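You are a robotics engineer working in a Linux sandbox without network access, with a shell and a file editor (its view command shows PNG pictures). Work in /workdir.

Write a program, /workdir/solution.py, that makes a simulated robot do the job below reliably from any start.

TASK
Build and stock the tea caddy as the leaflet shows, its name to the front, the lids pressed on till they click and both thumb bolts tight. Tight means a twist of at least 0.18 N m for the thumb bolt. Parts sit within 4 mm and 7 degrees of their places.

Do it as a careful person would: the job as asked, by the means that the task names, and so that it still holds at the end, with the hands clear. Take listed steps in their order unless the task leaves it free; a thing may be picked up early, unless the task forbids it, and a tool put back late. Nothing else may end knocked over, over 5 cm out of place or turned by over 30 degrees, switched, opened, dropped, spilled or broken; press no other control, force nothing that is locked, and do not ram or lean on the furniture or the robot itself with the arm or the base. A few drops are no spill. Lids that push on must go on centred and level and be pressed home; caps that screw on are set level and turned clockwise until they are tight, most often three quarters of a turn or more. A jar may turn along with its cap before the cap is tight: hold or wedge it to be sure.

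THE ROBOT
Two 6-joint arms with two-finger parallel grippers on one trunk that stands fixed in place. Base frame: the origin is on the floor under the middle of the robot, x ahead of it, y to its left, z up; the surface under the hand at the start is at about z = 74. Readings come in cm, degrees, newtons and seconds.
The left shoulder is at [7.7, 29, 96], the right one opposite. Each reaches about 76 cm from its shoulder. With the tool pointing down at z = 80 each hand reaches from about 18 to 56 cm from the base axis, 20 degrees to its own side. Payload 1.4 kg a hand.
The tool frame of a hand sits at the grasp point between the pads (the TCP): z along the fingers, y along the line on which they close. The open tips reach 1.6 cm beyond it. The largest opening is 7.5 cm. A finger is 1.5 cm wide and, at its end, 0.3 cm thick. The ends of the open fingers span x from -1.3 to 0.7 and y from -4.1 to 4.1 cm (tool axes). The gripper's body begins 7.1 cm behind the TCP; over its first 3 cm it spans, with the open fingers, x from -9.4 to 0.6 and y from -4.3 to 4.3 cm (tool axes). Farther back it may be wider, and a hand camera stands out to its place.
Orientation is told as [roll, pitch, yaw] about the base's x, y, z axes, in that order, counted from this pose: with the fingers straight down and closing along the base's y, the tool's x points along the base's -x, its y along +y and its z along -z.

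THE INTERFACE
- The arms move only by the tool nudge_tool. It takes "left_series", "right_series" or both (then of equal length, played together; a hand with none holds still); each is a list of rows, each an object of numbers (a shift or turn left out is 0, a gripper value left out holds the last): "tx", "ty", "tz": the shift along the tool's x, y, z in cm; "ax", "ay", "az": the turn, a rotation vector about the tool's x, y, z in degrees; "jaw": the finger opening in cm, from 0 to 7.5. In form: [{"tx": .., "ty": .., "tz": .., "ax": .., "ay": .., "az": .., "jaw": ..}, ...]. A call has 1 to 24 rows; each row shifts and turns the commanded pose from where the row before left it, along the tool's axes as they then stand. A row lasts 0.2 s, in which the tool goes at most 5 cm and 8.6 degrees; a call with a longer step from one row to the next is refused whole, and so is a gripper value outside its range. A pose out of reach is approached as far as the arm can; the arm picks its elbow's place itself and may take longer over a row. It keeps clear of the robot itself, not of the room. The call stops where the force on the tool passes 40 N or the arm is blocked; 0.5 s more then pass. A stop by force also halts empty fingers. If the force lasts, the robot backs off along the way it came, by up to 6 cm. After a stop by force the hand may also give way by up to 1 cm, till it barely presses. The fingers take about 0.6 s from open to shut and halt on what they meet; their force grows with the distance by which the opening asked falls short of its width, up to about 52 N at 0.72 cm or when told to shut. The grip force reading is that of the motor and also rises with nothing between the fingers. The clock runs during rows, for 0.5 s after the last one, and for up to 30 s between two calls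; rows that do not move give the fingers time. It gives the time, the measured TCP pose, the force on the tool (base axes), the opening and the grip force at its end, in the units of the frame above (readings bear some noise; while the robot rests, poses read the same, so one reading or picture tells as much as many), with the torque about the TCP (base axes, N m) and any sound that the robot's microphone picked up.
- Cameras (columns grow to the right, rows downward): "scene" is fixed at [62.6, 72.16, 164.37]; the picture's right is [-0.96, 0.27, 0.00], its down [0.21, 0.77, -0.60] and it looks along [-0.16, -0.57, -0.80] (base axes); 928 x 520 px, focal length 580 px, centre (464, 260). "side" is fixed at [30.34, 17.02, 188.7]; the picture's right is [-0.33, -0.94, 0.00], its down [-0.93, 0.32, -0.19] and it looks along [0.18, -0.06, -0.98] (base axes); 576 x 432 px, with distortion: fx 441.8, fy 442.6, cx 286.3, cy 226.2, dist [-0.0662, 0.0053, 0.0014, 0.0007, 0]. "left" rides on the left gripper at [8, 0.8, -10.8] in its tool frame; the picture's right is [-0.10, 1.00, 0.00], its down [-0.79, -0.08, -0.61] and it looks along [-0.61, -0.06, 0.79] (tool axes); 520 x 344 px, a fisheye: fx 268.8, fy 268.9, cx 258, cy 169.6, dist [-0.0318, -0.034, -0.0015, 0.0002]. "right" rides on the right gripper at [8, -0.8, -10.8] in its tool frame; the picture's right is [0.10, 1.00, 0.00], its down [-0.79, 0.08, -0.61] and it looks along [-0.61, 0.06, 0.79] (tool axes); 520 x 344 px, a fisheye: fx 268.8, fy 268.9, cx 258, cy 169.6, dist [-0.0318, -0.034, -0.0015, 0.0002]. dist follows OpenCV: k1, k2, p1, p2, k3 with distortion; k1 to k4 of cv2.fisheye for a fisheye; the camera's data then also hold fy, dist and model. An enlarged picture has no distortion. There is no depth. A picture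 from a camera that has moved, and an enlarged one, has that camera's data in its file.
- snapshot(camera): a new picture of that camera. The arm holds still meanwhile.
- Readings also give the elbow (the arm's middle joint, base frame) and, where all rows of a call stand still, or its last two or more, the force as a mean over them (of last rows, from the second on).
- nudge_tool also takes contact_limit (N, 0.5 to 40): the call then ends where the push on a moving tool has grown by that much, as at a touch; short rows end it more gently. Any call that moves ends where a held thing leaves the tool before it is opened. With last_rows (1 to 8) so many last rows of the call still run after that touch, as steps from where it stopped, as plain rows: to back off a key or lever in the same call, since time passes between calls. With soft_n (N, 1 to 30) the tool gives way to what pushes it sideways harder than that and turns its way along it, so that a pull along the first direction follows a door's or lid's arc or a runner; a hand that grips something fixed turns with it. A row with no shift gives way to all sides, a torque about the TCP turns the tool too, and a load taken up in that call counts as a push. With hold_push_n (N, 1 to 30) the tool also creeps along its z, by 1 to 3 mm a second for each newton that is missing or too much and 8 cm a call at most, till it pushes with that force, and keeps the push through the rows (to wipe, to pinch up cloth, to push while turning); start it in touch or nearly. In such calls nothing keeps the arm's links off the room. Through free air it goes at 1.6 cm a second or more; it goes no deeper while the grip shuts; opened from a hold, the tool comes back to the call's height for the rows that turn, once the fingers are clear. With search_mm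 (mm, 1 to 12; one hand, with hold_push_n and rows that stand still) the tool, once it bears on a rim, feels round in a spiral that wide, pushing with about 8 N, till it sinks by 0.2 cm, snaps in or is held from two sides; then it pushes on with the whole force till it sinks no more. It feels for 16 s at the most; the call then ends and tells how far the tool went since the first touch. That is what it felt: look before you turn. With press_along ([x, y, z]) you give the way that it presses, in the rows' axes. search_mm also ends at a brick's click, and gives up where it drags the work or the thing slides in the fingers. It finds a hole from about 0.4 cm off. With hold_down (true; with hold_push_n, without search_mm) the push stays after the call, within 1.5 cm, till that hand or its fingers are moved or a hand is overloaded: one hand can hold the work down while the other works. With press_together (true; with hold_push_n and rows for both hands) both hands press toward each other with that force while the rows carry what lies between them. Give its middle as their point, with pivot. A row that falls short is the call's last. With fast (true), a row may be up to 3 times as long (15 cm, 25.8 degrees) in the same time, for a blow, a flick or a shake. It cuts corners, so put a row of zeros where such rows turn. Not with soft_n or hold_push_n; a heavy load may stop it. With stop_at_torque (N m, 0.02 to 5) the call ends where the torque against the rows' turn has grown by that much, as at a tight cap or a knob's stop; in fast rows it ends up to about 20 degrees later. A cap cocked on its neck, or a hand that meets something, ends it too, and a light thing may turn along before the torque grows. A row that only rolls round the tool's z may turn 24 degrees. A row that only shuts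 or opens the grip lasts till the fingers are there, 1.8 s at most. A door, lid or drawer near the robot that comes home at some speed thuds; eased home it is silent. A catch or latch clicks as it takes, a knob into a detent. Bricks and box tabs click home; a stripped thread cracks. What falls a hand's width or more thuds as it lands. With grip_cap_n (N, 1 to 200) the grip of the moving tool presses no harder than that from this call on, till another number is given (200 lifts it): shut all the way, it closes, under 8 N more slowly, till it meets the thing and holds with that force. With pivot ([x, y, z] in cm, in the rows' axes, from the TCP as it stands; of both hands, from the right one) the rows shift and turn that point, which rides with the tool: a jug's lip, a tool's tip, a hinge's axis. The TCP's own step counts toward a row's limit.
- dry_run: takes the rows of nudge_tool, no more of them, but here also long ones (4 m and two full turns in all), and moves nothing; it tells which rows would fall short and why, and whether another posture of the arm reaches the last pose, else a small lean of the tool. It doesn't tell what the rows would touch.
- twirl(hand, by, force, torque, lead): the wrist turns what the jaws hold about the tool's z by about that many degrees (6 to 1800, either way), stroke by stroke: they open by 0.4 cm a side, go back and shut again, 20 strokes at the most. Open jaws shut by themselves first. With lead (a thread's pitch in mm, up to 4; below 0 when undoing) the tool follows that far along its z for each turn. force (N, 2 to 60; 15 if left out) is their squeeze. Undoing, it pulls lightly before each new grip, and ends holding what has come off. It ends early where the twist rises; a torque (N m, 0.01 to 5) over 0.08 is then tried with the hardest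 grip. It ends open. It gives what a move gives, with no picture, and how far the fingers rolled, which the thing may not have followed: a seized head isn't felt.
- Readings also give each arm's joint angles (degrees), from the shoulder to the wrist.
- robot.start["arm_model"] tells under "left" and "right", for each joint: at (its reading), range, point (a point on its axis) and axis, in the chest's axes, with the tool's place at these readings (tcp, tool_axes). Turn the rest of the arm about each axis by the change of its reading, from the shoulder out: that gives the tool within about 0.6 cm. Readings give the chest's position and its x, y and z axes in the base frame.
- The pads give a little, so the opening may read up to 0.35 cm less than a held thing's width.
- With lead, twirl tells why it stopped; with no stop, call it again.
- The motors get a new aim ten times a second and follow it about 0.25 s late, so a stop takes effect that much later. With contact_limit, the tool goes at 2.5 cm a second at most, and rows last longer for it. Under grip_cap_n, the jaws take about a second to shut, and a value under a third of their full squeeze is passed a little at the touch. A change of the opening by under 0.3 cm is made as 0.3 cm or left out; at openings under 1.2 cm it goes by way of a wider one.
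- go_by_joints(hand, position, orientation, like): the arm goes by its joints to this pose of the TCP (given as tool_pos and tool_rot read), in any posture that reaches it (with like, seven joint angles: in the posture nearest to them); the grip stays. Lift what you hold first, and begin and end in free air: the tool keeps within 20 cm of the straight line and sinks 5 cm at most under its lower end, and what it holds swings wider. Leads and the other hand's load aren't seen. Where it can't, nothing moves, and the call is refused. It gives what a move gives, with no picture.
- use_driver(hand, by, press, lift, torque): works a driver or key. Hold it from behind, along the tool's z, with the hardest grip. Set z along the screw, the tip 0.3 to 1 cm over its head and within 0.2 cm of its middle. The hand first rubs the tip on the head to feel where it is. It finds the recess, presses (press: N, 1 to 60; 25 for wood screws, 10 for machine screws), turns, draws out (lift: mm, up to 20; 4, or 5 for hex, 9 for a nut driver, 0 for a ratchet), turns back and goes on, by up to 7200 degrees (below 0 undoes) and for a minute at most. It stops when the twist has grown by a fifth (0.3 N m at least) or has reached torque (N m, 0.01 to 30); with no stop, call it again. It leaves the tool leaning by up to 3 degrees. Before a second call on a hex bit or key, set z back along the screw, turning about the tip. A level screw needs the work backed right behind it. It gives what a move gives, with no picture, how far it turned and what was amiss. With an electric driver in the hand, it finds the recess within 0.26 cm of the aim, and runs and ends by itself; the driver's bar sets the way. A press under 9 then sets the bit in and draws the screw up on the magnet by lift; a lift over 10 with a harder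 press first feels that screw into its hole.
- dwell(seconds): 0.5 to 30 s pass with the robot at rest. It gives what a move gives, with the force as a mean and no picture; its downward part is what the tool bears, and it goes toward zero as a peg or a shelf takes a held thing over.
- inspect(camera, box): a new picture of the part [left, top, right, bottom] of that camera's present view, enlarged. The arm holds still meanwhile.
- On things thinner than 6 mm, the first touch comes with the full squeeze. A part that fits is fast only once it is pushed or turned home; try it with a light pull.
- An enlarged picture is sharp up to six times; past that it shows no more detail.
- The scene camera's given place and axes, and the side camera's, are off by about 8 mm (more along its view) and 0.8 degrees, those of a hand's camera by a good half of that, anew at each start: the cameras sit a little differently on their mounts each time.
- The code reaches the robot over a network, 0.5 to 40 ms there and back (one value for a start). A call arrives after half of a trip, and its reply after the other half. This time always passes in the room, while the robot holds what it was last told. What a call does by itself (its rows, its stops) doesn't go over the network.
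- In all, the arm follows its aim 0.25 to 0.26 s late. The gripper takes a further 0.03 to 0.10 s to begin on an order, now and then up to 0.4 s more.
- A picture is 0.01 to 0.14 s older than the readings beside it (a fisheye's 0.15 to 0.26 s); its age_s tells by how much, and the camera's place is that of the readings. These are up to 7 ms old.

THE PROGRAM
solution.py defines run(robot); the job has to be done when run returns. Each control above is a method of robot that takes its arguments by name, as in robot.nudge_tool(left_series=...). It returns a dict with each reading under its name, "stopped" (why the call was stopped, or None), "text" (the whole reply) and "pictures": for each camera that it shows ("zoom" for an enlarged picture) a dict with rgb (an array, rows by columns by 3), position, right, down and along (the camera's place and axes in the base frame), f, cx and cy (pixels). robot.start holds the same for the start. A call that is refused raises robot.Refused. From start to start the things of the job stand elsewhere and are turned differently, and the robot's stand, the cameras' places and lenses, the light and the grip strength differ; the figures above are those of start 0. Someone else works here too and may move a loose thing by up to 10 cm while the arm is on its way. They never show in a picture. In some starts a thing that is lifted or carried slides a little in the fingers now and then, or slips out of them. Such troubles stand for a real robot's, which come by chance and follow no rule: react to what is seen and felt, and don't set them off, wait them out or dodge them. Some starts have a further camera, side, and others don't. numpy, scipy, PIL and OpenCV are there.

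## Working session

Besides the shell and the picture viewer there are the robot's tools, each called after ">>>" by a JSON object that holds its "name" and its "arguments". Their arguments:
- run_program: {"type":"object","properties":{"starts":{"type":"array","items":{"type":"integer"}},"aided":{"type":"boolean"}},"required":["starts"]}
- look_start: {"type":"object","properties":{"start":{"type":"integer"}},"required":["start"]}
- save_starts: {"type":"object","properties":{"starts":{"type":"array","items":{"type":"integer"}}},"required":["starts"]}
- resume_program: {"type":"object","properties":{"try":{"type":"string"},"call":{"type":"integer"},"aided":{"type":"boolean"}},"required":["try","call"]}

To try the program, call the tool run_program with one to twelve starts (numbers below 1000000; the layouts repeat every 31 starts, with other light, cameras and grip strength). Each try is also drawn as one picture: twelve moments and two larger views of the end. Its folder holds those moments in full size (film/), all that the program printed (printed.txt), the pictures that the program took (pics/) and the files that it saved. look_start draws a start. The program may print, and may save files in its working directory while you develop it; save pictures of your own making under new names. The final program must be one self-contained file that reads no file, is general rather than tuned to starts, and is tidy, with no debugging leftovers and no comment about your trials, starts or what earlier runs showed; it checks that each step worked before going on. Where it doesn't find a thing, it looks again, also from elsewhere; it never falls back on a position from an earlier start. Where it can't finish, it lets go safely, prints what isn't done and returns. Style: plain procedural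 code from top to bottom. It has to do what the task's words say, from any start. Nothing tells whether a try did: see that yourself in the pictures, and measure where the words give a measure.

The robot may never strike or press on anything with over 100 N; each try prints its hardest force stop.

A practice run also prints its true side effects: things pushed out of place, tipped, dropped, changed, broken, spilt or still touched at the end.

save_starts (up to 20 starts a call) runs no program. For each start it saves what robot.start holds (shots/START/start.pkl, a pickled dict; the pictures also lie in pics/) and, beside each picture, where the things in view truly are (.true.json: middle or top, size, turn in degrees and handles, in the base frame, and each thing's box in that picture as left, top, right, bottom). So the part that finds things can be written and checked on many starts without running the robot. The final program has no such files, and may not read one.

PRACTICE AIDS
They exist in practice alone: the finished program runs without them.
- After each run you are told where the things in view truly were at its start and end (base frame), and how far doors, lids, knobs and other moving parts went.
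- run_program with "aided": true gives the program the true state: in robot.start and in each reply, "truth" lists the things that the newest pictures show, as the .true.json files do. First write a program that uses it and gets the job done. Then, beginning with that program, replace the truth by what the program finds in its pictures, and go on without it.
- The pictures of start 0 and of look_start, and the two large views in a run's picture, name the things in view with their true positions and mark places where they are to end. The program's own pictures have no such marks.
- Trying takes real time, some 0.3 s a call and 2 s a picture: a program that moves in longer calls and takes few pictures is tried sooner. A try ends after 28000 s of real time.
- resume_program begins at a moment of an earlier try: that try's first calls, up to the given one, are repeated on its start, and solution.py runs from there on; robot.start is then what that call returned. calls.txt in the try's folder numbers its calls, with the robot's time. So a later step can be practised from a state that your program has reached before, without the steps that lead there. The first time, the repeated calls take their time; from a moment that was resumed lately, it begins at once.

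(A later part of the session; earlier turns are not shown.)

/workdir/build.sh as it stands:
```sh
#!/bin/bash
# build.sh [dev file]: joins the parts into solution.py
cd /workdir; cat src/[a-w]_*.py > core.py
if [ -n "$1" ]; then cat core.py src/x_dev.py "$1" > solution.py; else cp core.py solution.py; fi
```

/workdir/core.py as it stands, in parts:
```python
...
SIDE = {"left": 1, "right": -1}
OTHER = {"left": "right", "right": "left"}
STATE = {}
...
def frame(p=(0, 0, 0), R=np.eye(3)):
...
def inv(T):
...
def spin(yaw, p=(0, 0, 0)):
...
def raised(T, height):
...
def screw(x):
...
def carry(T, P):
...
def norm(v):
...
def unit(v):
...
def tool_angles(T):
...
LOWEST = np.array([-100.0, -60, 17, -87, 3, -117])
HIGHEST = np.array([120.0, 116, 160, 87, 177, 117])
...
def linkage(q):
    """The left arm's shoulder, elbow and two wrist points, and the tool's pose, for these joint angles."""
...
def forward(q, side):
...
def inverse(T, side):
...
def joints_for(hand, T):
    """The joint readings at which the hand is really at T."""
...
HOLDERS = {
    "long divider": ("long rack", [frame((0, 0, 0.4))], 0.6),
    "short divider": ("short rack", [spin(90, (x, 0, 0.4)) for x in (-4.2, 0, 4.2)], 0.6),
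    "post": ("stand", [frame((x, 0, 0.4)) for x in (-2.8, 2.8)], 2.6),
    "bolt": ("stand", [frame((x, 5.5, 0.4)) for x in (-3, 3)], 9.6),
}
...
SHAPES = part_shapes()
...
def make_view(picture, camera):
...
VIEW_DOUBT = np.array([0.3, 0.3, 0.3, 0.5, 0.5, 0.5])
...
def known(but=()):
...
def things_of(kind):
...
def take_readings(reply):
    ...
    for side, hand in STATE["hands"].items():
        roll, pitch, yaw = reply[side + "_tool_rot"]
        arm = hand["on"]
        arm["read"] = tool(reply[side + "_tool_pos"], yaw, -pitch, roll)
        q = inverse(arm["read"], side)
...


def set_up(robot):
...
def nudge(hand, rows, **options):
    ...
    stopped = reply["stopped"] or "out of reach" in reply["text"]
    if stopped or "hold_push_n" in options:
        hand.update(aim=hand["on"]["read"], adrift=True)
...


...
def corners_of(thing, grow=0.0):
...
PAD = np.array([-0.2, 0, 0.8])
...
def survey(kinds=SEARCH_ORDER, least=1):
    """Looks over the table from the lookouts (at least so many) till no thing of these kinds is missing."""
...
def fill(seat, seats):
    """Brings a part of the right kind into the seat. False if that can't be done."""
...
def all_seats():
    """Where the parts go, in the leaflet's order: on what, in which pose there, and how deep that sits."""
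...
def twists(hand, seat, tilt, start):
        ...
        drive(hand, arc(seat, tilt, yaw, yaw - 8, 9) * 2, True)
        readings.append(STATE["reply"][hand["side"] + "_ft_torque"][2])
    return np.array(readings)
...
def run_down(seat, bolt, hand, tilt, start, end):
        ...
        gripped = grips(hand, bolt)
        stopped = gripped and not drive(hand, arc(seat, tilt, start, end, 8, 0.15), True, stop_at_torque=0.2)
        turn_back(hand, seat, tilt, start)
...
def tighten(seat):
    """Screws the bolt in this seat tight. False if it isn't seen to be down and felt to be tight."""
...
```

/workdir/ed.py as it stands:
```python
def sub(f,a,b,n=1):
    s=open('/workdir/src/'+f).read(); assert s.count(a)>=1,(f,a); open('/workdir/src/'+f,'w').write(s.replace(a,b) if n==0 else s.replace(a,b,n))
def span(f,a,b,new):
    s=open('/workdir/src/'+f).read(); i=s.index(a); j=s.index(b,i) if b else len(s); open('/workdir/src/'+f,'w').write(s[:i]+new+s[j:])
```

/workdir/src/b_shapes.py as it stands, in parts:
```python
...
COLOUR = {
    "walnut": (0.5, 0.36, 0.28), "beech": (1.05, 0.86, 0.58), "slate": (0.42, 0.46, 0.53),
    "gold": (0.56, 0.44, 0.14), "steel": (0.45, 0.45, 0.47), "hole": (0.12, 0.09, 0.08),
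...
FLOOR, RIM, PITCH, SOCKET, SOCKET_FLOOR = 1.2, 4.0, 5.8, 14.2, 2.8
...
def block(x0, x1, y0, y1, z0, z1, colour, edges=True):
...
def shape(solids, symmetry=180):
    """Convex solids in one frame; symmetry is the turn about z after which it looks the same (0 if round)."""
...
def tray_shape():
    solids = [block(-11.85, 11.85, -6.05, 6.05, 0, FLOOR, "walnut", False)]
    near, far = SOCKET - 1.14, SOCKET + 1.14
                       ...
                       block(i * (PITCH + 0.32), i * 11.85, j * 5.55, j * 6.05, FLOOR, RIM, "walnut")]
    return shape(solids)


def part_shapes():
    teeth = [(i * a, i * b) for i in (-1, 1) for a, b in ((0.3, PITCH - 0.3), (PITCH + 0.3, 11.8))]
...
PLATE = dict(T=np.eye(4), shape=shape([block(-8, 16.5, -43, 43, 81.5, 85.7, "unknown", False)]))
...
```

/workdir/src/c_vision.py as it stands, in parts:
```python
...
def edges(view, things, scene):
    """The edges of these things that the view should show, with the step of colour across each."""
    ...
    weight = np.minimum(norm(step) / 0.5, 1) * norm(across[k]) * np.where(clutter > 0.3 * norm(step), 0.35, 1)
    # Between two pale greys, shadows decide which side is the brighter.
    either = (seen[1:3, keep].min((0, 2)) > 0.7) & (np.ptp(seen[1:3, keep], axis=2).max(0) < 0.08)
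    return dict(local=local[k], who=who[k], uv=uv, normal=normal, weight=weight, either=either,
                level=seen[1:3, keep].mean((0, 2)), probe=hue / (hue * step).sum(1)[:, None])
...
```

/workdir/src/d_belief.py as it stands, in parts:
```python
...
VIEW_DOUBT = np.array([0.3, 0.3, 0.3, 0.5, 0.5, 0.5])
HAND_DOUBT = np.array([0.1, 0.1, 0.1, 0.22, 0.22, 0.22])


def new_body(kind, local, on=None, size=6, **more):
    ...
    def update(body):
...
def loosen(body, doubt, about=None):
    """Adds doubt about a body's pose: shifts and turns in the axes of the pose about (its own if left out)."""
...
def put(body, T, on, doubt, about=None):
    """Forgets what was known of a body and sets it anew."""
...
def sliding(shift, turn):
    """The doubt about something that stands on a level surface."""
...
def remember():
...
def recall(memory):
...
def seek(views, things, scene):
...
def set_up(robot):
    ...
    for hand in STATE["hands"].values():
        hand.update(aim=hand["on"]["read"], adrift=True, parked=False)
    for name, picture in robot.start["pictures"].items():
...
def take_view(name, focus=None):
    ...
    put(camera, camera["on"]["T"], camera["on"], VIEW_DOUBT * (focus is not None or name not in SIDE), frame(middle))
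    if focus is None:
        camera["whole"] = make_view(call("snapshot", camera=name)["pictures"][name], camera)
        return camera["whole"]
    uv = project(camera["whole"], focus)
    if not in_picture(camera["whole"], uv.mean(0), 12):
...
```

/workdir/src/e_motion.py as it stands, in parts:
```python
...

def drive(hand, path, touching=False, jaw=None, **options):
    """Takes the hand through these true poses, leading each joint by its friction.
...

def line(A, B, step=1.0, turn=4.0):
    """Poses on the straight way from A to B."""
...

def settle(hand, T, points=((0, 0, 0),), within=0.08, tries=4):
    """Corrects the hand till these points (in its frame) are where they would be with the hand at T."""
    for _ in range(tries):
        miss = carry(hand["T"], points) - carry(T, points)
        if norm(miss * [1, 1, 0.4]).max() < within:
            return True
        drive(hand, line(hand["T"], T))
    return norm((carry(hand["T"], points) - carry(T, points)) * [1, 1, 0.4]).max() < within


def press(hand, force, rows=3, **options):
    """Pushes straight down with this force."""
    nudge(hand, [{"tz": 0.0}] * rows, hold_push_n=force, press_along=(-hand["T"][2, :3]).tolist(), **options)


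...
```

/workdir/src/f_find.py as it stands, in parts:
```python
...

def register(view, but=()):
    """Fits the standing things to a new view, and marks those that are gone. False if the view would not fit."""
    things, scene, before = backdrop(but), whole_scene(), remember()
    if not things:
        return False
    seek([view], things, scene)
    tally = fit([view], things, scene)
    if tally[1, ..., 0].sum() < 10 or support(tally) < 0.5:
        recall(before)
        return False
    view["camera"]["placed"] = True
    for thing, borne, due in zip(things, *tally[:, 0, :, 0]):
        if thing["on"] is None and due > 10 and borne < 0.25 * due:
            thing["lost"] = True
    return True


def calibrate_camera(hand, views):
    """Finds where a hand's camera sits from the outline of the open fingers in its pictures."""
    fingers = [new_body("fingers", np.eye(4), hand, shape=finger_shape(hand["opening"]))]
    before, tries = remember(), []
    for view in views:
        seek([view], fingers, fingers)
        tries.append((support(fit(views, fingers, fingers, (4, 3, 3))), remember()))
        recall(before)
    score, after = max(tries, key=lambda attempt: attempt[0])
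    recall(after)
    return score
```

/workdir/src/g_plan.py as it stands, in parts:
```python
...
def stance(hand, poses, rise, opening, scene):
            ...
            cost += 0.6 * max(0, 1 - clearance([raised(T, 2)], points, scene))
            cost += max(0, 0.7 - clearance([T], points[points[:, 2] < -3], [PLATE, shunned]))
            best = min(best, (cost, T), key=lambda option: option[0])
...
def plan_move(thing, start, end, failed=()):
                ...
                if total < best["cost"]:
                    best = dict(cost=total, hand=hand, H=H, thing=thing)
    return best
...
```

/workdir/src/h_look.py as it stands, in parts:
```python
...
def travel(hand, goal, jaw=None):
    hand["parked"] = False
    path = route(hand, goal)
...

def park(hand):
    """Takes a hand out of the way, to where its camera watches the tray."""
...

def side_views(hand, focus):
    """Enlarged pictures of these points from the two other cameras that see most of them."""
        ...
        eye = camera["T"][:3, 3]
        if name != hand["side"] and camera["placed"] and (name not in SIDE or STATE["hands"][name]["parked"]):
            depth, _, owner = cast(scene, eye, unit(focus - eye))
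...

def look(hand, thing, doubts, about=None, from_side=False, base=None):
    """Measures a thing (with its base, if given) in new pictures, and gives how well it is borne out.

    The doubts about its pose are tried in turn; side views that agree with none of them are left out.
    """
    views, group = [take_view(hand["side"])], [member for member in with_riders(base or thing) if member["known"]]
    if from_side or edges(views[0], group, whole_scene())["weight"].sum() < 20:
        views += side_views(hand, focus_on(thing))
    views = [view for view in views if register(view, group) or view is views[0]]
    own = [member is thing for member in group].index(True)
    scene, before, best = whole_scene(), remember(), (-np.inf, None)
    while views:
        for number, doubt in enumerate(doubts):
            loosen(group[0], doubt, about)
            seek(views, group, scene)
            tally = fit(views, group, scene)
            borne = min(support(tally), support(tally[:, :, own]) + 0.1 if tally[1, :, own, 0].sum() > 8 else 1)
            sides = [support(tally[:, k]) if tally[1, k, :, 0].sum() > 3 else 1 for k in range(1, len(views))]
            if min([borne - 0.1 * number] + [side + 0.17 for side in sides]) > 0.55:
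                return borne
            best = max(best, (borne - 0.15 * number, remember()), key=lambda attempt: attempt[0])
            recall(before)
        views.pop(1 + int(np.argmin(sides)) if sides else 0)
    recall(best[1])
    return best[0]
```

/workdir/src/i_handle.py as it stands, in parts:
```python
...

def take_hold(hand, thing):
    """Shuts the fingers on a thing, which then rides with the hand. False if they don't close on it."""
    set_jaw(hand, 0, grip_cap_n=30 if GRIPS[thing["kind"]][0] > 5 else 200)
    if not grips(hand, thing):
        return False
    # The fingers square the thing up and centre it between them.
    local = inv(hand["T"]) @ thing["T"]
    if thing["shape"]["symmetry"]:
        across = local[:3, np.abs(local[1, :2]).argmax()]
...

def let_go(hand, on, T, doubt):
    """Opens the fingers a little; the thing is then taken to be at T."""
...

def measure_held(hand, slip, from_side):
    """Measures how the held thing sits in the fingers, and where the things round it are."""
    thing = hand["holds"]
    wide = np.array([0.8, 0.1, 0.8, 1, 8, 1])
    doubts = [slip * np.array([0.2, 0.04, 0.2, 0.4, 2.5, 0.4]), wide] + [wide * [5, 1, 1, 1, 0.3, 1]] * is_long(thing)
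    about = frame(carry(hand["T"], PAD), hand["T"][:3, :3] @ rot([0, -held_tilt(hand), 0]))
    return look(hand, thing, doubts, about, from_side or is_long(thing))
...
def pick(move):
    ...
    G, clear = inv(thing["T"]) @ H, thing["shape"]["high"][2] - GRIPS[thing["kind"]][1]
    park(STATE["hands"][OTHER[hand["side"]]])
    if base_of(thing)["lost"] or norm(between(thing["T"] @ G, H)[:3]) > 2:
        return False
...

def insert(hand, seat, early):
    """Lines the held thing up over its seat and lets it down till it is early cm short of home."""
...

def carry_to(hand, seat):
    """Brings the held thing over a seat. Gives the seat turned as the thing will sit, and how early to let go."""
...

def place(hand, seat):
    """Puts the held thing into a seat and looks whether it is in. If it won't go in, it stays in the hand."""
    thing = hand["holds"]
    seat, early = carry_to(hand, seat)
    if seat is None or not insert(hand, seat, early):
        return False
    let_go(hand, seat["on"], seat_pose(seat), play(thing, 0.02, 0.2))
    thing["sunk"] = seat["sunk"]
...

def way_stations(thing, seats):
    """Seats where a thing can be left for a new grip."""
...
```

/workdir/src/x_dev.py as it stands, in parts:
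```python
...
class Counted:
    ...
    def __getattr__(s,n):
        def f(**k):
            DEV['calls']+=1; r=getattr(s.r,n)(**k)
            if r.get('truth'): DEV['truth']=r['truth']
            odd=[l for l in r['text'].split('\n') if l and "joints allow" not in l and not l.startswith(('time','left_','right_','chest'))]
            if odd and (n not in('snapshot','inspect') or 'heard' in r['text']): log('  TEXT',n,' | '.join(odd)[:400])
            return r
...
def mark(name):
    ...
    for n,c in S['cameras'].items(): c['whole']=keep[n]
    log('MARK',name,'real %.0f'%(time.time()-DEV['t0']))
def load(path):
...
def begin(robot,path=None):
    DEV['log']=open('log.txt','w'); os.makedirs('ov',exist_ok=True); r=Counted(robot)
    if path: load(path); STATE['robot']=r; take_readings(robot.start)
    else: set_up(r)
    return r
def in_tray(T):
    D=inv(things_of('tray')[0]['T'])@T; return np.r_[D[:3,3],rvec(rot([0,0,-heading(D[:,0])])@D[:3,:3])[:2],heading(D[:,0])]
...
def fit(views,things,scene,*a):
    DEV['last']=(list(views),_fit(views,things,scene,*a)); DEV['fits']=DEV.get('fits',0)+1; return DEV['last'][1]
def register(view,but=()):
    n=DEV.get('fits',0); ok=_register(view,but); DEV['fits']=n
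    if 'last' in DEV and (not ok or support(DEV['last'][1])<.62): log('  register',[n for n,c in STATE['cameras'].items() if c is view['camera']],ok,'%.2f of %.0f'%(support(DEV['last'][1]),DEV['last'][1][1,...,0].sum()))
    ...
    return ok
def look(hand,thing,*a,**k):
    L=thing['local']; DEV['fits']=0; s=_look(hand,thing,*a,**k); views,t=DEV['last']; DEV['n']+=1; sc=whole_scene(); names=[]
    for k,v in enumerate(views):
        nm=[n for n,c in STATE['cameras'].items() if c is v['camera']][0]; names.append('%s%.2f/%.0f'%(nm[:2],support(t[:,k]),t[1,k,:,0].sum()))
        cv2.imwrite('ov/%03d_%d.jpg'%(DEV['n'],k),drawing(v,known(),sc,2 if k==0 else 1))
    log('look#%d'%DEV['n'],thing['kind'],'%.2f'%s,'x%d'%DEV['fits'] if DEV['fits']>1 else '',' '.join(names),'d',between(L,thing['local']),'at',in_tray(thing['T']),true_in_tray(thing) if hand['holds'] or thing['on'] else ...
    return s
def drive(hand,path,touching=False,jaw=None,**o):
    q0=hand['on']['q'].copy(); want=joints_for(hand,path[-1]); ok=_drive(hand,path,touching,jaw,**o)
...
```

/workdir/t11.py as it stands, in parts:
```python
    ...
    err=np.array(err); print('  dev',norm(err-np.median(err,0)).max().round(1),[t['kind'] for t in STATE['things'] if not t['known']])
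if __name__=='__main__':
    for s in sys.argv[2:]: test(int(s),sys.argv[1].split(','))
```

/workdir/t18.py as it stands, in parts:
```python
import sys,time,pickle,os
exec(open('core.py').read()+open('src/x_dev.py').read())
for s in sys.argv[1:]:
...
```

```bash
cd /workdir; cat > /tmp/p1.py <<'E'
import sys; sys.path.insert(0,'/workdir')
from ed import *
sub('b_shapes.py','''"walnut": (0.5, 0.36, 0.28), ''','''"walnut": (0.5, 0.36, 0.28), "floor": (0.3, 0.21, 0.16), ''')
sub('b_shapes.py','''0, FLOOR, "walnut", False)]''','''0, FLOOR, "floor", False)]''')
sub('b_shapes.py','''    solids = [block(-11.85, 11.85, -6.05, 6.05, 0, FLOOR, "floor", False)]
    near''','''    solids, near''')
sub('b_shapes.py','''solids, near, far = SOCKET - 1.14, SOCKET + 1.14''','''solids, near, far = [], SOCKET - 1.14, SOCKET + 1.14''')
sub('b_shapes.py','''    return shape(solids)


def part_shapes''','''    return shape(solids + [block(-11.85, 11.85, -6.05, 6.05, 0, FLOOR, "floor", False)])


def part_shapes''')
span('c_vision.py','''    # Between two pale greys''','''    return dict(local=local[k]''','''    # Between two pale greys, or two shades of one hue, shadows decide which side is the brighter.
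    ratio = np.log(seen[2, keep] / seen[1, keep])
    shades = (np.ptp(ratio, axis=1) < 0.2) & (np.abs(ratio.mean(1)) < 0.4)
    either = (seen[1:3, keep].min((0, 2)) > 0.7) & (np.ptp(seen[1:3, keep], axis=2).max(0) < 0.08)
    weight, either = np.where(shades & ~either, 0.6, 1) * weight, either | shades
''')
sub('d_belief.py','''HAND_DOUBT = np.array([0.1, 0.1, 0.1, 0.22, 0.22, 0.22])
''','''HAND_DOUBT = np.array([0.1, 0.1, 0.1, 0.22, 0.22, 0.22])
LOOK_DOUBT = np.array([0.1, 0.1, 0.1, 0.35, 0.35, 0.35])
''')
sub('d_belief.py','adrift=True, parked=False','adrift=True, parked=None')
sub('d_belief.py','''    if focus is None:
        camera["whole"]''','''    if focus is None:
        if name in SIDE:
            loosen(STATE["hands"][name], LOOK_DOUBT)
        camera["whole"]''')
span('e_motion.py','def drive(','def line(','''def drive(hand, path, touching=False, jaw=None, repeats=2, **options):
    """Takes the hand through these true poses, leading each joint by its friction. False if it doesn't get there.

    Unless it is touching something, where the joints come to rest also tells where the command really lies.
    """
    side, arm = hand["side"], hand["on"]
    q = start = arm["q"]
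    way, poses = np.zeros(6), []
    for T in path:
        target = np.clip(joints_for(hand, T), LOWEST, HIGHEST)
        moving = np.abs(target - q) > 0.08
        way, q = np.where(moving, np.sign(target - q), way), np.where(moving, target, q)
        poses.append(forward(np.clip(q + way * FRICTION, LOWEST - 0.9, HIGHEST + 0.9), side))
    if not send(hand, poses + poses[-1:], jaw, **options):
        return False
    if touching:
        return True
    miss = (forward(q, side) - arm["read"])[:3, 3]
    far = norm(miss) > 0.9
    if far and unit(miss) @ STATE["reply"][side + "_ft_force"] < -9:
        return False
    trust = 0.9 if far or hand["adrift"] else 0.7 if norm(q - start) > 15 else 0.45
    hand.update(aim=forward(inverse(hand["aim"], side) + trust * (arm["q"] - q), side), adrift=far)
    if far and repeats:
        return drive(hand, line(hand["T"], path[-1]), repeats=repeats - 1)
    return norm((hand["T"] - path[-1])[:3, 3]) < 1.5


''')
span('e_motion.py','def settle(','def press(','''def settle(hand, T, points=((0, 0, 0),), within=0.08, tries=4):
    """Corrects the hand till these points (in its frame) are where they would be with the hand at T.

    False if something keeps it from there.
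    """
    for _ in range(tries):
        if norm((carry(hand["T"], points) - carry(T, points)) * [1, 1, 0.4]).max() < within:
            break
        if not drive(hand, line(hand["T"], T)):
            return False
    return True


''')
span('f_find.py','def register(','def calibrate_camera','''def register(view, but=()):
    """Fits the standing things to a new view, and marks those that are gone. False if the view would not fit."""
    things, scene, before, camera = backdrop(but), whole_scene(), remember(), view["camera"]
    if not things:
        return False
    tries = []
    for nudged in (False, True) if camera["on"]["on"] else (False,):
        for thing in things:
            if thing["on"] is None:
                loosen(thing, sliding(0.05, 0.2) * (8 if nudged else 1 if camera["on"]["on"] else 0))
        if nudged:
            loosen(camera["on"]["on"], 2 * LOOK_DOUBT)
        seek([view], things, scene)
        tally = fit([view], things, scene)
        tries.append((support(tally) - 0.08 * nudged, tally, remember()))
        recall(before)
        if support(tally) > 0.7:
            break
    score, tally, after = max(tries, key=lambda attempt: attempt[0])
    if tally[1, ..., 0].sum() < 10 or score < 0.48:
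        return False
    recall(after)
    camera["placed"] = True
    for thing, borne, due in zip(things, *tally[:, 0, :, 0]):
        if thing["on"] is None and due > 10 and borne < 0.25 * due:
            thing["lost"] = True
    return True


''')
sub('g_plan.py','best = dict(cost=total, hand=hand, H=H, thing=thing)','best = dict(cost=total, hand=hand, H=H, end=placing[1], thing=thing)')
sub('g_plan.py','''clearance([T], points[points[:, 2] < -3], [PLATE, shunned]))''','''clearance([T], points[points[:, 2] < -3], [PLATE, shunned]))''')
sub('h_look.py','''hand["parked"] = False''','''hand["parked"] = None''')
span('h_look.py','def park(','def side_views','''def arm_line(hand, T):
    """Points along an arm, from its shoulder to its fingertips, with the hand at T."""
    points = np.r_[linkage(joints_for(hand, T))[0] * [1, SIDE[hand["side"]], 1], [T[:3, 3]]]
    return np.linspace(points[:-1], points[1:], 6).reshape(-1, 3)


def park(hand, goals=()):
    """Takes a hand out of the other's way to its goals; if there is room, to where its camera watches the tray."""
    mine, other = arm_line(hand, lookout(hand, 1)), STATE["hands"][OTHER[hand["side"]]]
    number = 1 if all(norm(mine[:, None] - arm_line(other, raised(T, 6))).min() > 17 for T in goals) else 0
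    if hand["parked"] != number and travel(hand, lookout(hand, number), 7.5):
        hand["parked"] = number
        search([take_view(hand["side"])])


''')
sub('h_look.py','''(name not in SIDE or STATE["hands"][name]["parked"])''','''(name not in SIDE or STATE["hands"][name]["parked"] == 1)''')
span('h_look.py','def look(',None,'''def look(hand, thing, doubts, about=None, from_side=False, base=None):
    """Measures a thing (with its base, if given) in new pictures, and gives how well it is borne out.

    Of the two doubts about its pose, the wider one is believed only if the pictures then fit clearly better.
    A side view that agrees with neither is left out.
    """
    views, group = [take_view(hand["side"])], [member for member in with_riders(base or thing) if member["known"]]
    if from_side or edges(views[0], group, whole_scene())["weight"].sum() < 20:
        views += side_views(hand, focus_on(thing))
    views = [view for view in views if register(view, group) or view is views[0]]
    own = [member is thing for member in group].index(True)
    scene, before = whole_scene(), remember()
    while True:
        tries = []
        for doubt, handicap in zip(doubts, (0, 0.17)):
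            loosen(group[0], doubt, about)
            seek(views, group, scene)
            tally = fit(views, group, scene)
            borne = min(support(tally), support(tally[:, :, own]) + 0.1 if tally[1, :, own, 0].sum() > 8 else 1)
            each = [support(tally[:, k]) if tally[1, k, :, 0].sum() > 3 else 1 for k in range(len(views))]
            tries.append(((borne + min(borne, min(each) + 0.15)) / 2 - handicap, borne, each[1:], remember()))
            recall(before)
            if tries[-1][0] > 0.64:
                break
        _, borne, sides, after = max(tries, key=lambda attempt: attempt[0])
        if min(sides, default=1) > 0.35:
            recall(after)
            return borne
        views.pop(1 + int(np.argmin(sides)))


''')
sub('i_handle.py','''    wide = np.array([0.8, 0.1, 0.8, 1, 8, 1])
    doubts = [slip * np.array([0.2, 0.04, 0.2, 0.4, 2.5, 0.4]), wide] + [wide * [5, 1, 1, 1, 0.3, 1]] * is_long(thing)
''','''    doubts = [slip * np.array([0.2, 0.04, 0.2, 0.4, 2.5, 0.4]), np.array([0.8, 0.1, 0.8, 1, 8, 1])]
''')
span('i_handle.py','def take_hold(','    # The fingers square','''def take_hold(hand, thing):
    """Shuts the fingers on a thing, which then rides with the hand. False if they don't close on it."""
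    set_jaw(hand, 0, grip_cap_n=30 if GRIPS[thing["kind"]][0] > 5 else 200)
    if not grips(hand, thing):
        return False
    if thing["on"]:
        loosen(base_of(thing), sliding(0.15, 0.5))
''')
span('i_handle.py','def let_go(','def measure_held','''def put_in(thing, seat):
    put(thing, seat_pose(seat), seat["on"], play(thing, 0.05, 0.4))
    thing["sunk"] = seat["sunk"]


def let_go(hand, seat):
    """Opens the fingers a little, draws them off and looks whether the thing sits in the seat."""
    thing, hand["holds"] = hand["holds"], None
    set_jaw(hand, loose_opening(thing))
    put_in(thing, seat)
    drive(hand, line(hand["T"], raised(hand["T"], thing["shape"]["high"][2] - GRIPS[thing["kind"]][1] + 2)))
    return is_seated(hand, thing, seat)


def is_seated(hand, thing, seat):
    """Looks whether a thing that should be in this seat is there."""
    doubts = [play(thing, 0.07, 0.5, 0.7), play(thing, 0.6, 6, 6.0)] if seat["sunk"] else [play(thing, 0.3, 3)]
    seated = look(hand, thing, doubts, None, is_long(thing)) > 0.35 and max(off_seat(thing, seat)) < 0.35
    if seated and seat["sunk"]:
        put_in(thing, seat)
    return seated or not seat["sunk"]


''')
sub('i_handle.py','''    park(STATE["hands"][OTHER[hand["side"]]])
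    if base_of''','''    park(STATE["hands"][OTHER[hand["side"]]], [H, move["end"]])
    if base_of''')
span('i_handle.py','def insert(','def carry_to','''def touched(seat):
    """Allows for the push that a part may have given to what its seat is in."""
    if seat["on"]:
        loosen(base_of(seat["on"]), sliding(0.2, 0.7))


def insert(hand, seat, early):
    """Lines the held thing up over its seat and lets it down till it is early cm short of home."""
    thing, sunk = hand["holds"], seat["sunk"]
    feet, entered = foot_points(thing), max(sunk - 0.9, early)
    within = max(sunk - 0.45, entered + 0.35)
    for _ in range(5):
        for _ in range(3):
            free = settle(hand, held_at(hand, seat, sunk + 0.4), carry(thing["local"], feet), 0.07, 5)
            measure_held(hand, 0.3 if free else 1, sunk > 0)
            if off_seat(thing, seat)[0] < (0.12 if sunk else 0.4):
                break
        if off_seat(thing, seat)[0] < 0.4:
            STATE["heard"] = ""
            drive(hand, line(held_at(hand, seat, sunk + 0.4), held_at(hand, seat, entered), 0.35), True)
            if off_seat(thing, seat)[1] > within:
                press(hand, 8, search_mm=4)
                touched(seat)
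                measure_held(hand, 1, True)
            aside, height = off_seat(thing, seat)
            if aside < 0.5 and -0.5 < height < within:
                drive(hand, line(held_at(hand, seat, max(height, early)), held_at(hand, seat, early or -0.4), 0.5), True)
                touched(seat)
                if click_home(hand) if thing["kind"] == "lid" and sunk else off_seat(thing, seat)[1] < early + 0.35:
                    return True
        drive(hand, line(hand["T"], raised(hand["T"], max(sunk + 1.2 - off_seat(thing, seat)[1], 0.5))))
        touched(seat)
        measure_held(hand, 1, True)
    return False


''')
span('i_handle.py','def place(','def way_stations','''def place(hand, seat):
    """Puts the held thing into a seat and looks whether it is in. If it won't go in, it stays in the hand."""
    seat, early = carry_to(hand, seat)
    return seat is not None and insert(hand, seat, early) and let_go(hand, seat)


''')
sub('j_bolts.py','''park(STATE["hands"][OTHER[hand["side"]]])''','''park(STATE["hands"][OTHER[hand["side"]]], [on_bolt(seat, yaw, tilt) for yaw in plan[2:]])''')
E
python3 /tmp/p1.py; sed -n 25,62p src/b_shapes.py | head -5; grep -n "def tray_shape" -A16 src/b_shapes.py
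```

```text
          (-6.3, -8.5, 0.85, 2.5))


def block(x0, x1, y0, y1, z0, z1, colour, edges=True):
    low, high = np.sort([[x0, x1], [y0, y1], [z0, z1]]).T
57:def tray_shape():
58-    solids, near, far = [], SOCKET - 1.14, SOCKET + 1.14
59-    for i in (-1, 1):
60-        solids += [block(-11.85, 11.85, i * 6.05, i * 6.65, 0, RIM, "walnut"),
61-                   block(i * 11.85, i * near, -6.65, 6.65, 0, RIM, "walnut"),
62-                   block(i * far, i * 16.5, -6.65, 6.65, 0, RIM, "walnut"),
63-                   block(i * near, i * far, -1.14, 1.14, 0, SOCKET_FLOOR, "walnut"),
64-                   drum(0.33, SOCKET_FLOOR, SOCKET_FLOOR + 0.01, "hole", i * SOCKET)]
65-        for j in (-1, 1):
66-            solids += [block(i * near, i * far, j * 1.14, j * 6.65, 0, RIM, "walnut"),
67-                       block(i * 11.35, i * 11.85, j * 0.32, j * 6.05, FLOOR, RIM, "walnut"),
68-                       block(i * 0.32, i * (PITCH - 0.32), j * 5.55, j * 6.05, FLOOR, RIM, "walnut"),
69-                       block(i * (PITCH + 0.32), i * 11.85, j * 5.55, j * 6.05, FLOOR, RIM, "walnut")]
70-    return shape(solids + [block(-11.85, 11.85, -6.05, 6.05, 0, FLOOR, "floor", False)])
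71-
72-
73-def part_shapes():
```

```bash
cd /workdir; cat > /tmp/p2.py <<'E'
import sys; sys.path.insert(0,'/workdir')
from ed import *
sub('x_dev.py','''            if r.get('truth'): DEV['truth']=r['truth']
''','''            if r.get('truth'): DEV['truth']=r['truth']
            if DEV.get('op') is not None: DEV['op']['replies'].append((n,k.get('camera'),packed(r)))
''')
sub('x_dev.py','''    DEV['log']=open('log.txt','w'); os.makedirs('ov',exist_ok=True); r=Counted(robot)
''','''    DEV['log']=open('log.txt','w'); os.makedirs('ov',exist_ok=True); r=Counted(robot)
    DEV['rec']=open('rec.pkl','wb'); pickle.dump(dict(name='begin',path=path,start=packed(robot.start)),DEV['rec']); DEV['depth']=1
''')
sub('x_dev.py','''    else: set_up(r)
''','''    else: set_up(r)
    DEV['depth']=0
''')
sub('x_dev.py','''def look(hand,thing,*a,**k):
    L=thing['local']; DEV['fits']=0; s=_look(hand,thing,*a,**k); views,t=DEV['last']; DEV['n']+=1; sc=whole_scene(); names=[]
''','''def look(hand,thing,*a,**k):
    L=thing['local']; DEV['fits']=0; DEV['tallies']=[]; s=_look(hand,thing,*a,**k); DEV['n']+=1; sc=whole_scene(); names=[]
    views,t=min(DEV['tallies'][-2:],key=lambda vt:abs(support(vt[1])-s)+9*(len(vt[0])!=len(DEV['last'][0])))
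''')
sub('x_dev.py','''DEV['fits']=DEV.get('fits',0)+1; return''','''DEV['fits']=DEV.get('fits',0)+1; DEV.setdefault('tallies',[]).append(DEV['last']); del DEV['tallies'][:-4]; return''')
sub('x_dev.py','''n=DEV.get('fits',0); ok=_register(view,but); DEV['fits']=n''','''n=DEV.get('fits',0); ok=_register(view,but); DEV['fits']=n; DEV['tallies']=[]''')
sub('x_dev.py','''        cv2.imwrite('ov/''','''        if DEV.get('ov',True): cv2.imwrite(DEV.get('ovdir','')+'ov/''')
sub('x_dev.py','''def drive(hand,path,touching=False,jaw=None,**o):''','''def drive(hand,path,touching=False,jaw=None,**o):''')
open('/workdir/src/x_dev.py','a').write('''
def packed(r):
    r=dict(r); r['pictures']={n:dict(p,rgb=cv2.imencode('.png',np.asarray(p['rgb']),[cv2.IMWRITE_PNG_COMPRESSION,1])[1]) for n,p in r.get('pictures',{}).items()}; return r
def encode(x):
    if isinstance(x,dict):
        if 'rows' in x: return ('body',[b is x for b in STATE['bodies']].index(True))
        if 'focal' in x: return ('view',x.get('op'))
        return {k:encode(v) for k,v in x.items()}
    if isinstance(x,list): return [encode(v) for v in x]
    return x
def recorded(name):
    f=globals()[name]
    def g(*a,**k):
        if DEV.get('depth',1): return f(*a,**k)
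        DEV['ops']=DEV.get('ops',0)+1
        op=DEV['op']=dict(name=name,n=DEV['ops'],calls=DEV['calls'],looks=DEV['n'],args=encode(list(a)),kw=encode(k),replies=[],flags=[(t['sunk'],t['done'],t['lost']) for t in STATE['things']],hands=[(encode(h['holds']),h['parked']) for h in STATE['hands'].values()])
        DEV['depth']=1
        try:
            r=f(*a,**k)
            if isinstance(r,dict) and 'focal' in r: r['op']=op['n']
            return r
        finally: DEV['depth']=0; DEV['op']=None; pickle.dump(op,DEV['rec']); DEV['rec'].flush()
    globals()[name]=g
for _n in ('call','take_view','calibrate_camera','search','register','sight','measure_held','take_hold','put_in','is_seated','touched','bolt_gap','put','loosen','look'): recorded(_n)
''')
E
python3 /tmp/p2.py; cat > replay.py <<'E'
"""replay.py run_dir [from_look to_look]: reruns the recorded filter operations with the present core."""
import sys,os
src=open('/workdir/core.py').read()
for ch in os.environ.get('CH','').split('&&'):
    if ch: a,b=ch.split('=>'); assert a in src,a; src=src.replace(a,b)
exec(src); exec(open('/workdir/src/x_dev.py').read())
def unpacked(r): return dict(r,pictures={n:dict(p,rgb=cv2.imdecode(p['rgb'],cv2.IMREAD_UNCHANGED)) for n,p in r['pictures'].items()})
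class Fake:
    def __getattr__(s,n):
        def f(**k):
            for i,(m,c,r) in enumerate(s.left):
                if m==n and c==k.get('camera'):
                    del s.left[i]
                    if r.get('truth'): DEV['truth']=r['truth']
                    return unpacked(r)
            raise KeyError((n,k.get('camera')))
        return f
fake=Fake(); VIEWS={}
def side_views(hand,focus):
    out=[]
    for m,c,r in list(fake.left):
        if m=='inspect':
            cam=STATE['cameras'][c]; put(cam,cam['on']['T'],cam['on'],VIEW_DOUBT,frame(focus.mean(0))); out.append(make_view(fake.inspect(camera=c)['pictures']['zoom'],cam))
    return out
def decode(x):
    if isinstance(x,tuple) and len(x)==2 and isinstance(x[0],str): return STATE['bodies'][x[1]] if x[0]=='body' else VIEWS.get(x[1]) or START_VIEWS[0]
    if isinstance(x,dict): return {k:decode(v) for k,v in x.items()}
    if isinstance(x,list): return [decode(v) for v in x]
    return x
def replay(d,out,hook=None,last=10**9,ov=None):
    f=open(d+'/rec.pkl','rb'); op=pickle.load(f); fake.start=unpacked(op['start']); DEV.update(depth=1,n=0,log=open(out,'w'),ovdir='/workdir/tmp/'); os.makedirs('/workdir/tmp/ov',exist_ok=True)
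    if op['path']: load(op['path']); STATE['robot']=fake; take_readings(fake.start)
    else: set_up(fake)
    starts={n:c['whole'] for n,c in STATE['cameras'].items()}
    while True:
        try: op=pickle.load(f)
        except EOFError: break
        if op['looks']>last: break
        DEV['calls'],DEV['n']=op['calls'],op['looks']; DEV['ov']=bool(ov) and ov[0]<=op['looks']+1<=ov[1]; fake.left=list(op['replies'])
        for t,(s,dn,l) in zip(STATE['things'],op['flags']): t.update(sunk=s,done=dn)
        for h,(ho,p) in zip(STATE['hands'].values(),op['hands']): h.update(holds=decode(ho),parked=p)
        if op['name']=='calibrate_camera': START_VIEWS[:]=[starts[decode(op['args'][0])['side']]]
        a,k=decode(op['args']),decode(op['kw'])
        try: r=globals()[op['name']](*a,**k)
        except Dropped: r=None
        if op['name']=='take_view':
            VIEWS[op['n']]=r
            for n in [n for n in VIEWS if n<op['n']-12]: del VIEWS[n]
        if hook: hook(op,a,r)
START_VIEWS=[None]
if __name__=='__main__':
    a=[int(x) for x in sys.argv[2:]]; replay(sys.argv[1],'/workdir/tmp/replay_%s.txt'%os.path.basename(sys.argv[1].rstrip('/')),last=a[1] if a else 10**9,ov=a)
E
cat > e2.py <<'E'
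def run(robot):
    begin(robot); print('survey',survey(least=3),end='; '); tray=things_of('tray')[0]
    if tray['T'][1,0]>0: put(tray,tray['T']@spin(180),None,sliding(.3,.5))
    STATE['front']=min(corners_of(t)[:,0].min() for t in known())
    mark('survey'); seats=all_seats(); bad=0
    for n in range(20):
        ok=fill(seats[n],seats); mark(n)
        if not ok: print('FAILED',n,seats[n]['kind'],end='; '); bad+=1
        if any(h['holds'] for h in STATE['hands'].values()) or bad>1 or not ok and n in (0,1,2,3,15,16,17,18,19): return
    for n in (18,19): print(tighten(seats[n]),end='; '); mark(n+2)
    for h in STATE['hands'].values(): park(h)
E
./build.sh e2.py; python3 -m pyflakes core.py 2>/dev/null | head; cat t18.py | head -30
```

```text
import sys,time,pickle,os
exec(open('core.py').read()+open('src/x_dev.py').read())
for s in sys.argv[1:]:
    STATE.clear(); STATE.update(pickle.load(open(f'tmp/S{s}.pkl','rb')))
    for t in STATE['things']: t.update(shape=SHAPES[t['kind']],sunk=HOLDERS[t['kind']][2] if t['kind'] in HOLDERS else 0,lost=False,done=False)
    STATE['front']=min(corners_of(t)[:,0].min() for t in known())
    tray=things_of('tray')[0]
    if tray['T'][1,0]>0: put(tray,tray['T']@spin(180),None,sliding(.1,.1))
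    msg=s+': '; t0=time.time(); seats=all_seats()
    for seat in seats:
        for k in range(3):
            m=choose_move(seat,seats,[])
            if m['cost']>99: msg+=seat['kind']+'!!! '; break
            th=m['thing']; G=inv(th['T'])@m['H']@frame(PAD); sk=wrap(tool_angles(G)[0],th['shape']['symmetry'] or 15)
            if m['cost']>2.2 or m['seat'] is not seat or abs(G[1,3])>.1 and th['kind']=='bar': msg+='%s%s%.1f/%d%s%s%s '%(th['kind'][:3],m['hand']['side'][0].upper(),m['cost'],tool_angles(G)[1],'s%d'%sk if abs(sk)>1 else '','a%.1f r%d'%(G[1,3],tool_angles(G)[2]) if th['kind']=='bar' else '','>' if m['seat'] is not seat else '')
            put(th,seat_pose(m['seat']),m['seat']['on'],sliding(.1,.1)); th['sunk']=m['seat']['sunk']
            if m['seat'] is seat: th['done']=True; break
    print(msg,'%.0fs'%(time.time()-t0),flush=True)
```

```bash
cd /workdir; cat > mock.py <<'E'
"""Control-flow smoke test: ideal arms, no vision."""
import sys,os,time,pickle
exec(open('/workdir/core.py').read())
def look(hand,thing,*a,**k): return .9
def take_view(*a,**k): return None
def search(v):
    for t in STATE['things']: t['lost']=False
exec(open('/workdir/src/x_dev.py').read().split("def look(hand,thing")[0]+"def drive(hand,path"+open('/workdir/src/x_dev.py').read().split("def drive(hand,path")[1].split("def packed")[0])
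class Mock:
    def __init__(s): s.T={k:h['on']['read'].copy() for k,h in STATE['hands'].items()}; s.o={k:7.5 for k in SIDE}; s.t=0; s.turn=0; s.text=''; s.stop=None
    def reply(s):
        r=dict(time=s.t,text=s.text,stopped=s.stop,pictures={})
        for k in SIDE:
            y,t,ro=tool_angles(s.T[k]); r.update({k+'_tool_pos':s.T[k][:3,3].tolist(),k+'_tool_rot':[ro,-t,y],k+'_opening':s.o[k],k+'_ft_force':[0,0,0],k+'_ft_torque':[0,0,.3*(s.turn>700 and s.o[k]<3)]})
        return r
    def nudge_tool(s,**k):
        DEV['calls']+=1; s.text=''; s.stop=None; s.t+=.5
        for side in SIDE:
            rows=k.get(side+'_series',[]); assert len(rows)<=24; f=3 if k.get('fast') else 1
            for row in rows:
                x=np.array([row.get(n,0) for n in('tx','ty','tz','ax','ay','az')]); assert norm(x[:3])<=5*f and norm(x[3:])<=8.6*f,x
                s.T[side]=s.T[side]@screw(x); s.t+=.2
                if 'stop_at_torque' in k:
                    s.turn+=abs(x[5])
                    if s.turn>700: s.stop='torque'; break
                if 'jaw' in row:
                    h=STATE['hands'][side]; p=carry(h['T'],PAD); near=[t for t in known() if t['kind'] in GRIPS and (np.abs(np.clip(q:=carry(inv(t['T']),p),t['shape']['low'],t['shape']['high'])-q)<.3).all()]
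                    w=[GRIPS[t['kind']][0] for t in near if GRIPS[t['kind']][0]<s.o[side]+.1]
                    s.o[side]=max([row['jaw']]+w[-1:])
            if rows and 'hold_push_n' in k: s.text='heard: snap'
        return s.reply()
def start(s):
    STATE.clear(); STATE.update(pickle.load(open(f'/workdir/tmp/S{s}.pkl','rb'))); STATE['heard']=''
    for t in STATE['things']: t.update(shape=SHAPES[t['kind']],sunk=HOLDERS[t['kind']][2] if t['kind'] in HOLDERS else 0,lost=False,done=False)
    for h in STATE['hands'].values(): h.update(parked=None,adrift=True,aim=h['on']['read'],holds=None)
    m=STATE['robot']=Mock(); DEV.update(log=open(f'/workdir/tmp/mock{s}.txt','w'),calls=0); STATE['reply']=m.reply()
    STATE['front']=min(corners_of(t)[:,0].min() for t in known()); tray=things_of('tray')[0]
    if tray['T'][1,0]>0: put(tray,tray['T']@spin(180),None,sliding(.1,.1))
    return m
if __name__=='__main__':
  for s in sys.argv[1:]:
    m=start(s); t0=time.time(); seats=all_seats()
    r=[fill(seat,seats) for seat in seats]
    for n in (18,19): m.turn=0; r.append(tighten(seats[n]))
    print(s,''.join('.X'[not x] for x in r),DEV['calls'],'%.0f'%m.t,'real %.0f'%(time.time()-t0),flush=True)
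E
(OMP_NUM_THREADS=1 timeout 500 python3 mock.py 6 1 & OMP_NUM_THREADS=1 timeout 500 python3 mock.py 4 2; wait) 2>&1 | tail -20
```

```text
  File "<string>", line 1668, in fill
  File "<string>", line 1494, in pick
  File "<string>", line 1338, in park
  File "<string>", line 1280, in travel
  File "<string>", line 77, in drive
  File "<string>", line 826, in drive
  File "<string>", line 810, in send
  File "<string>", line 810, in <genexpr>
  File "<string>", line 788, in nudge
Dropped

During handling of the above exception, another exception occurred:

Traceback (most recent call last):
  File "/workdir/mock.py", line 43, in <module>
    r=[fill(seat,seats) for seat in seats]
       ~~~~^^^^^^^^^^^^
  File "<string>", line 1672, in fill
  File "<string>", line 1637, in find_dropped
TypeError: 'NoneType' object is not subscriptable
```

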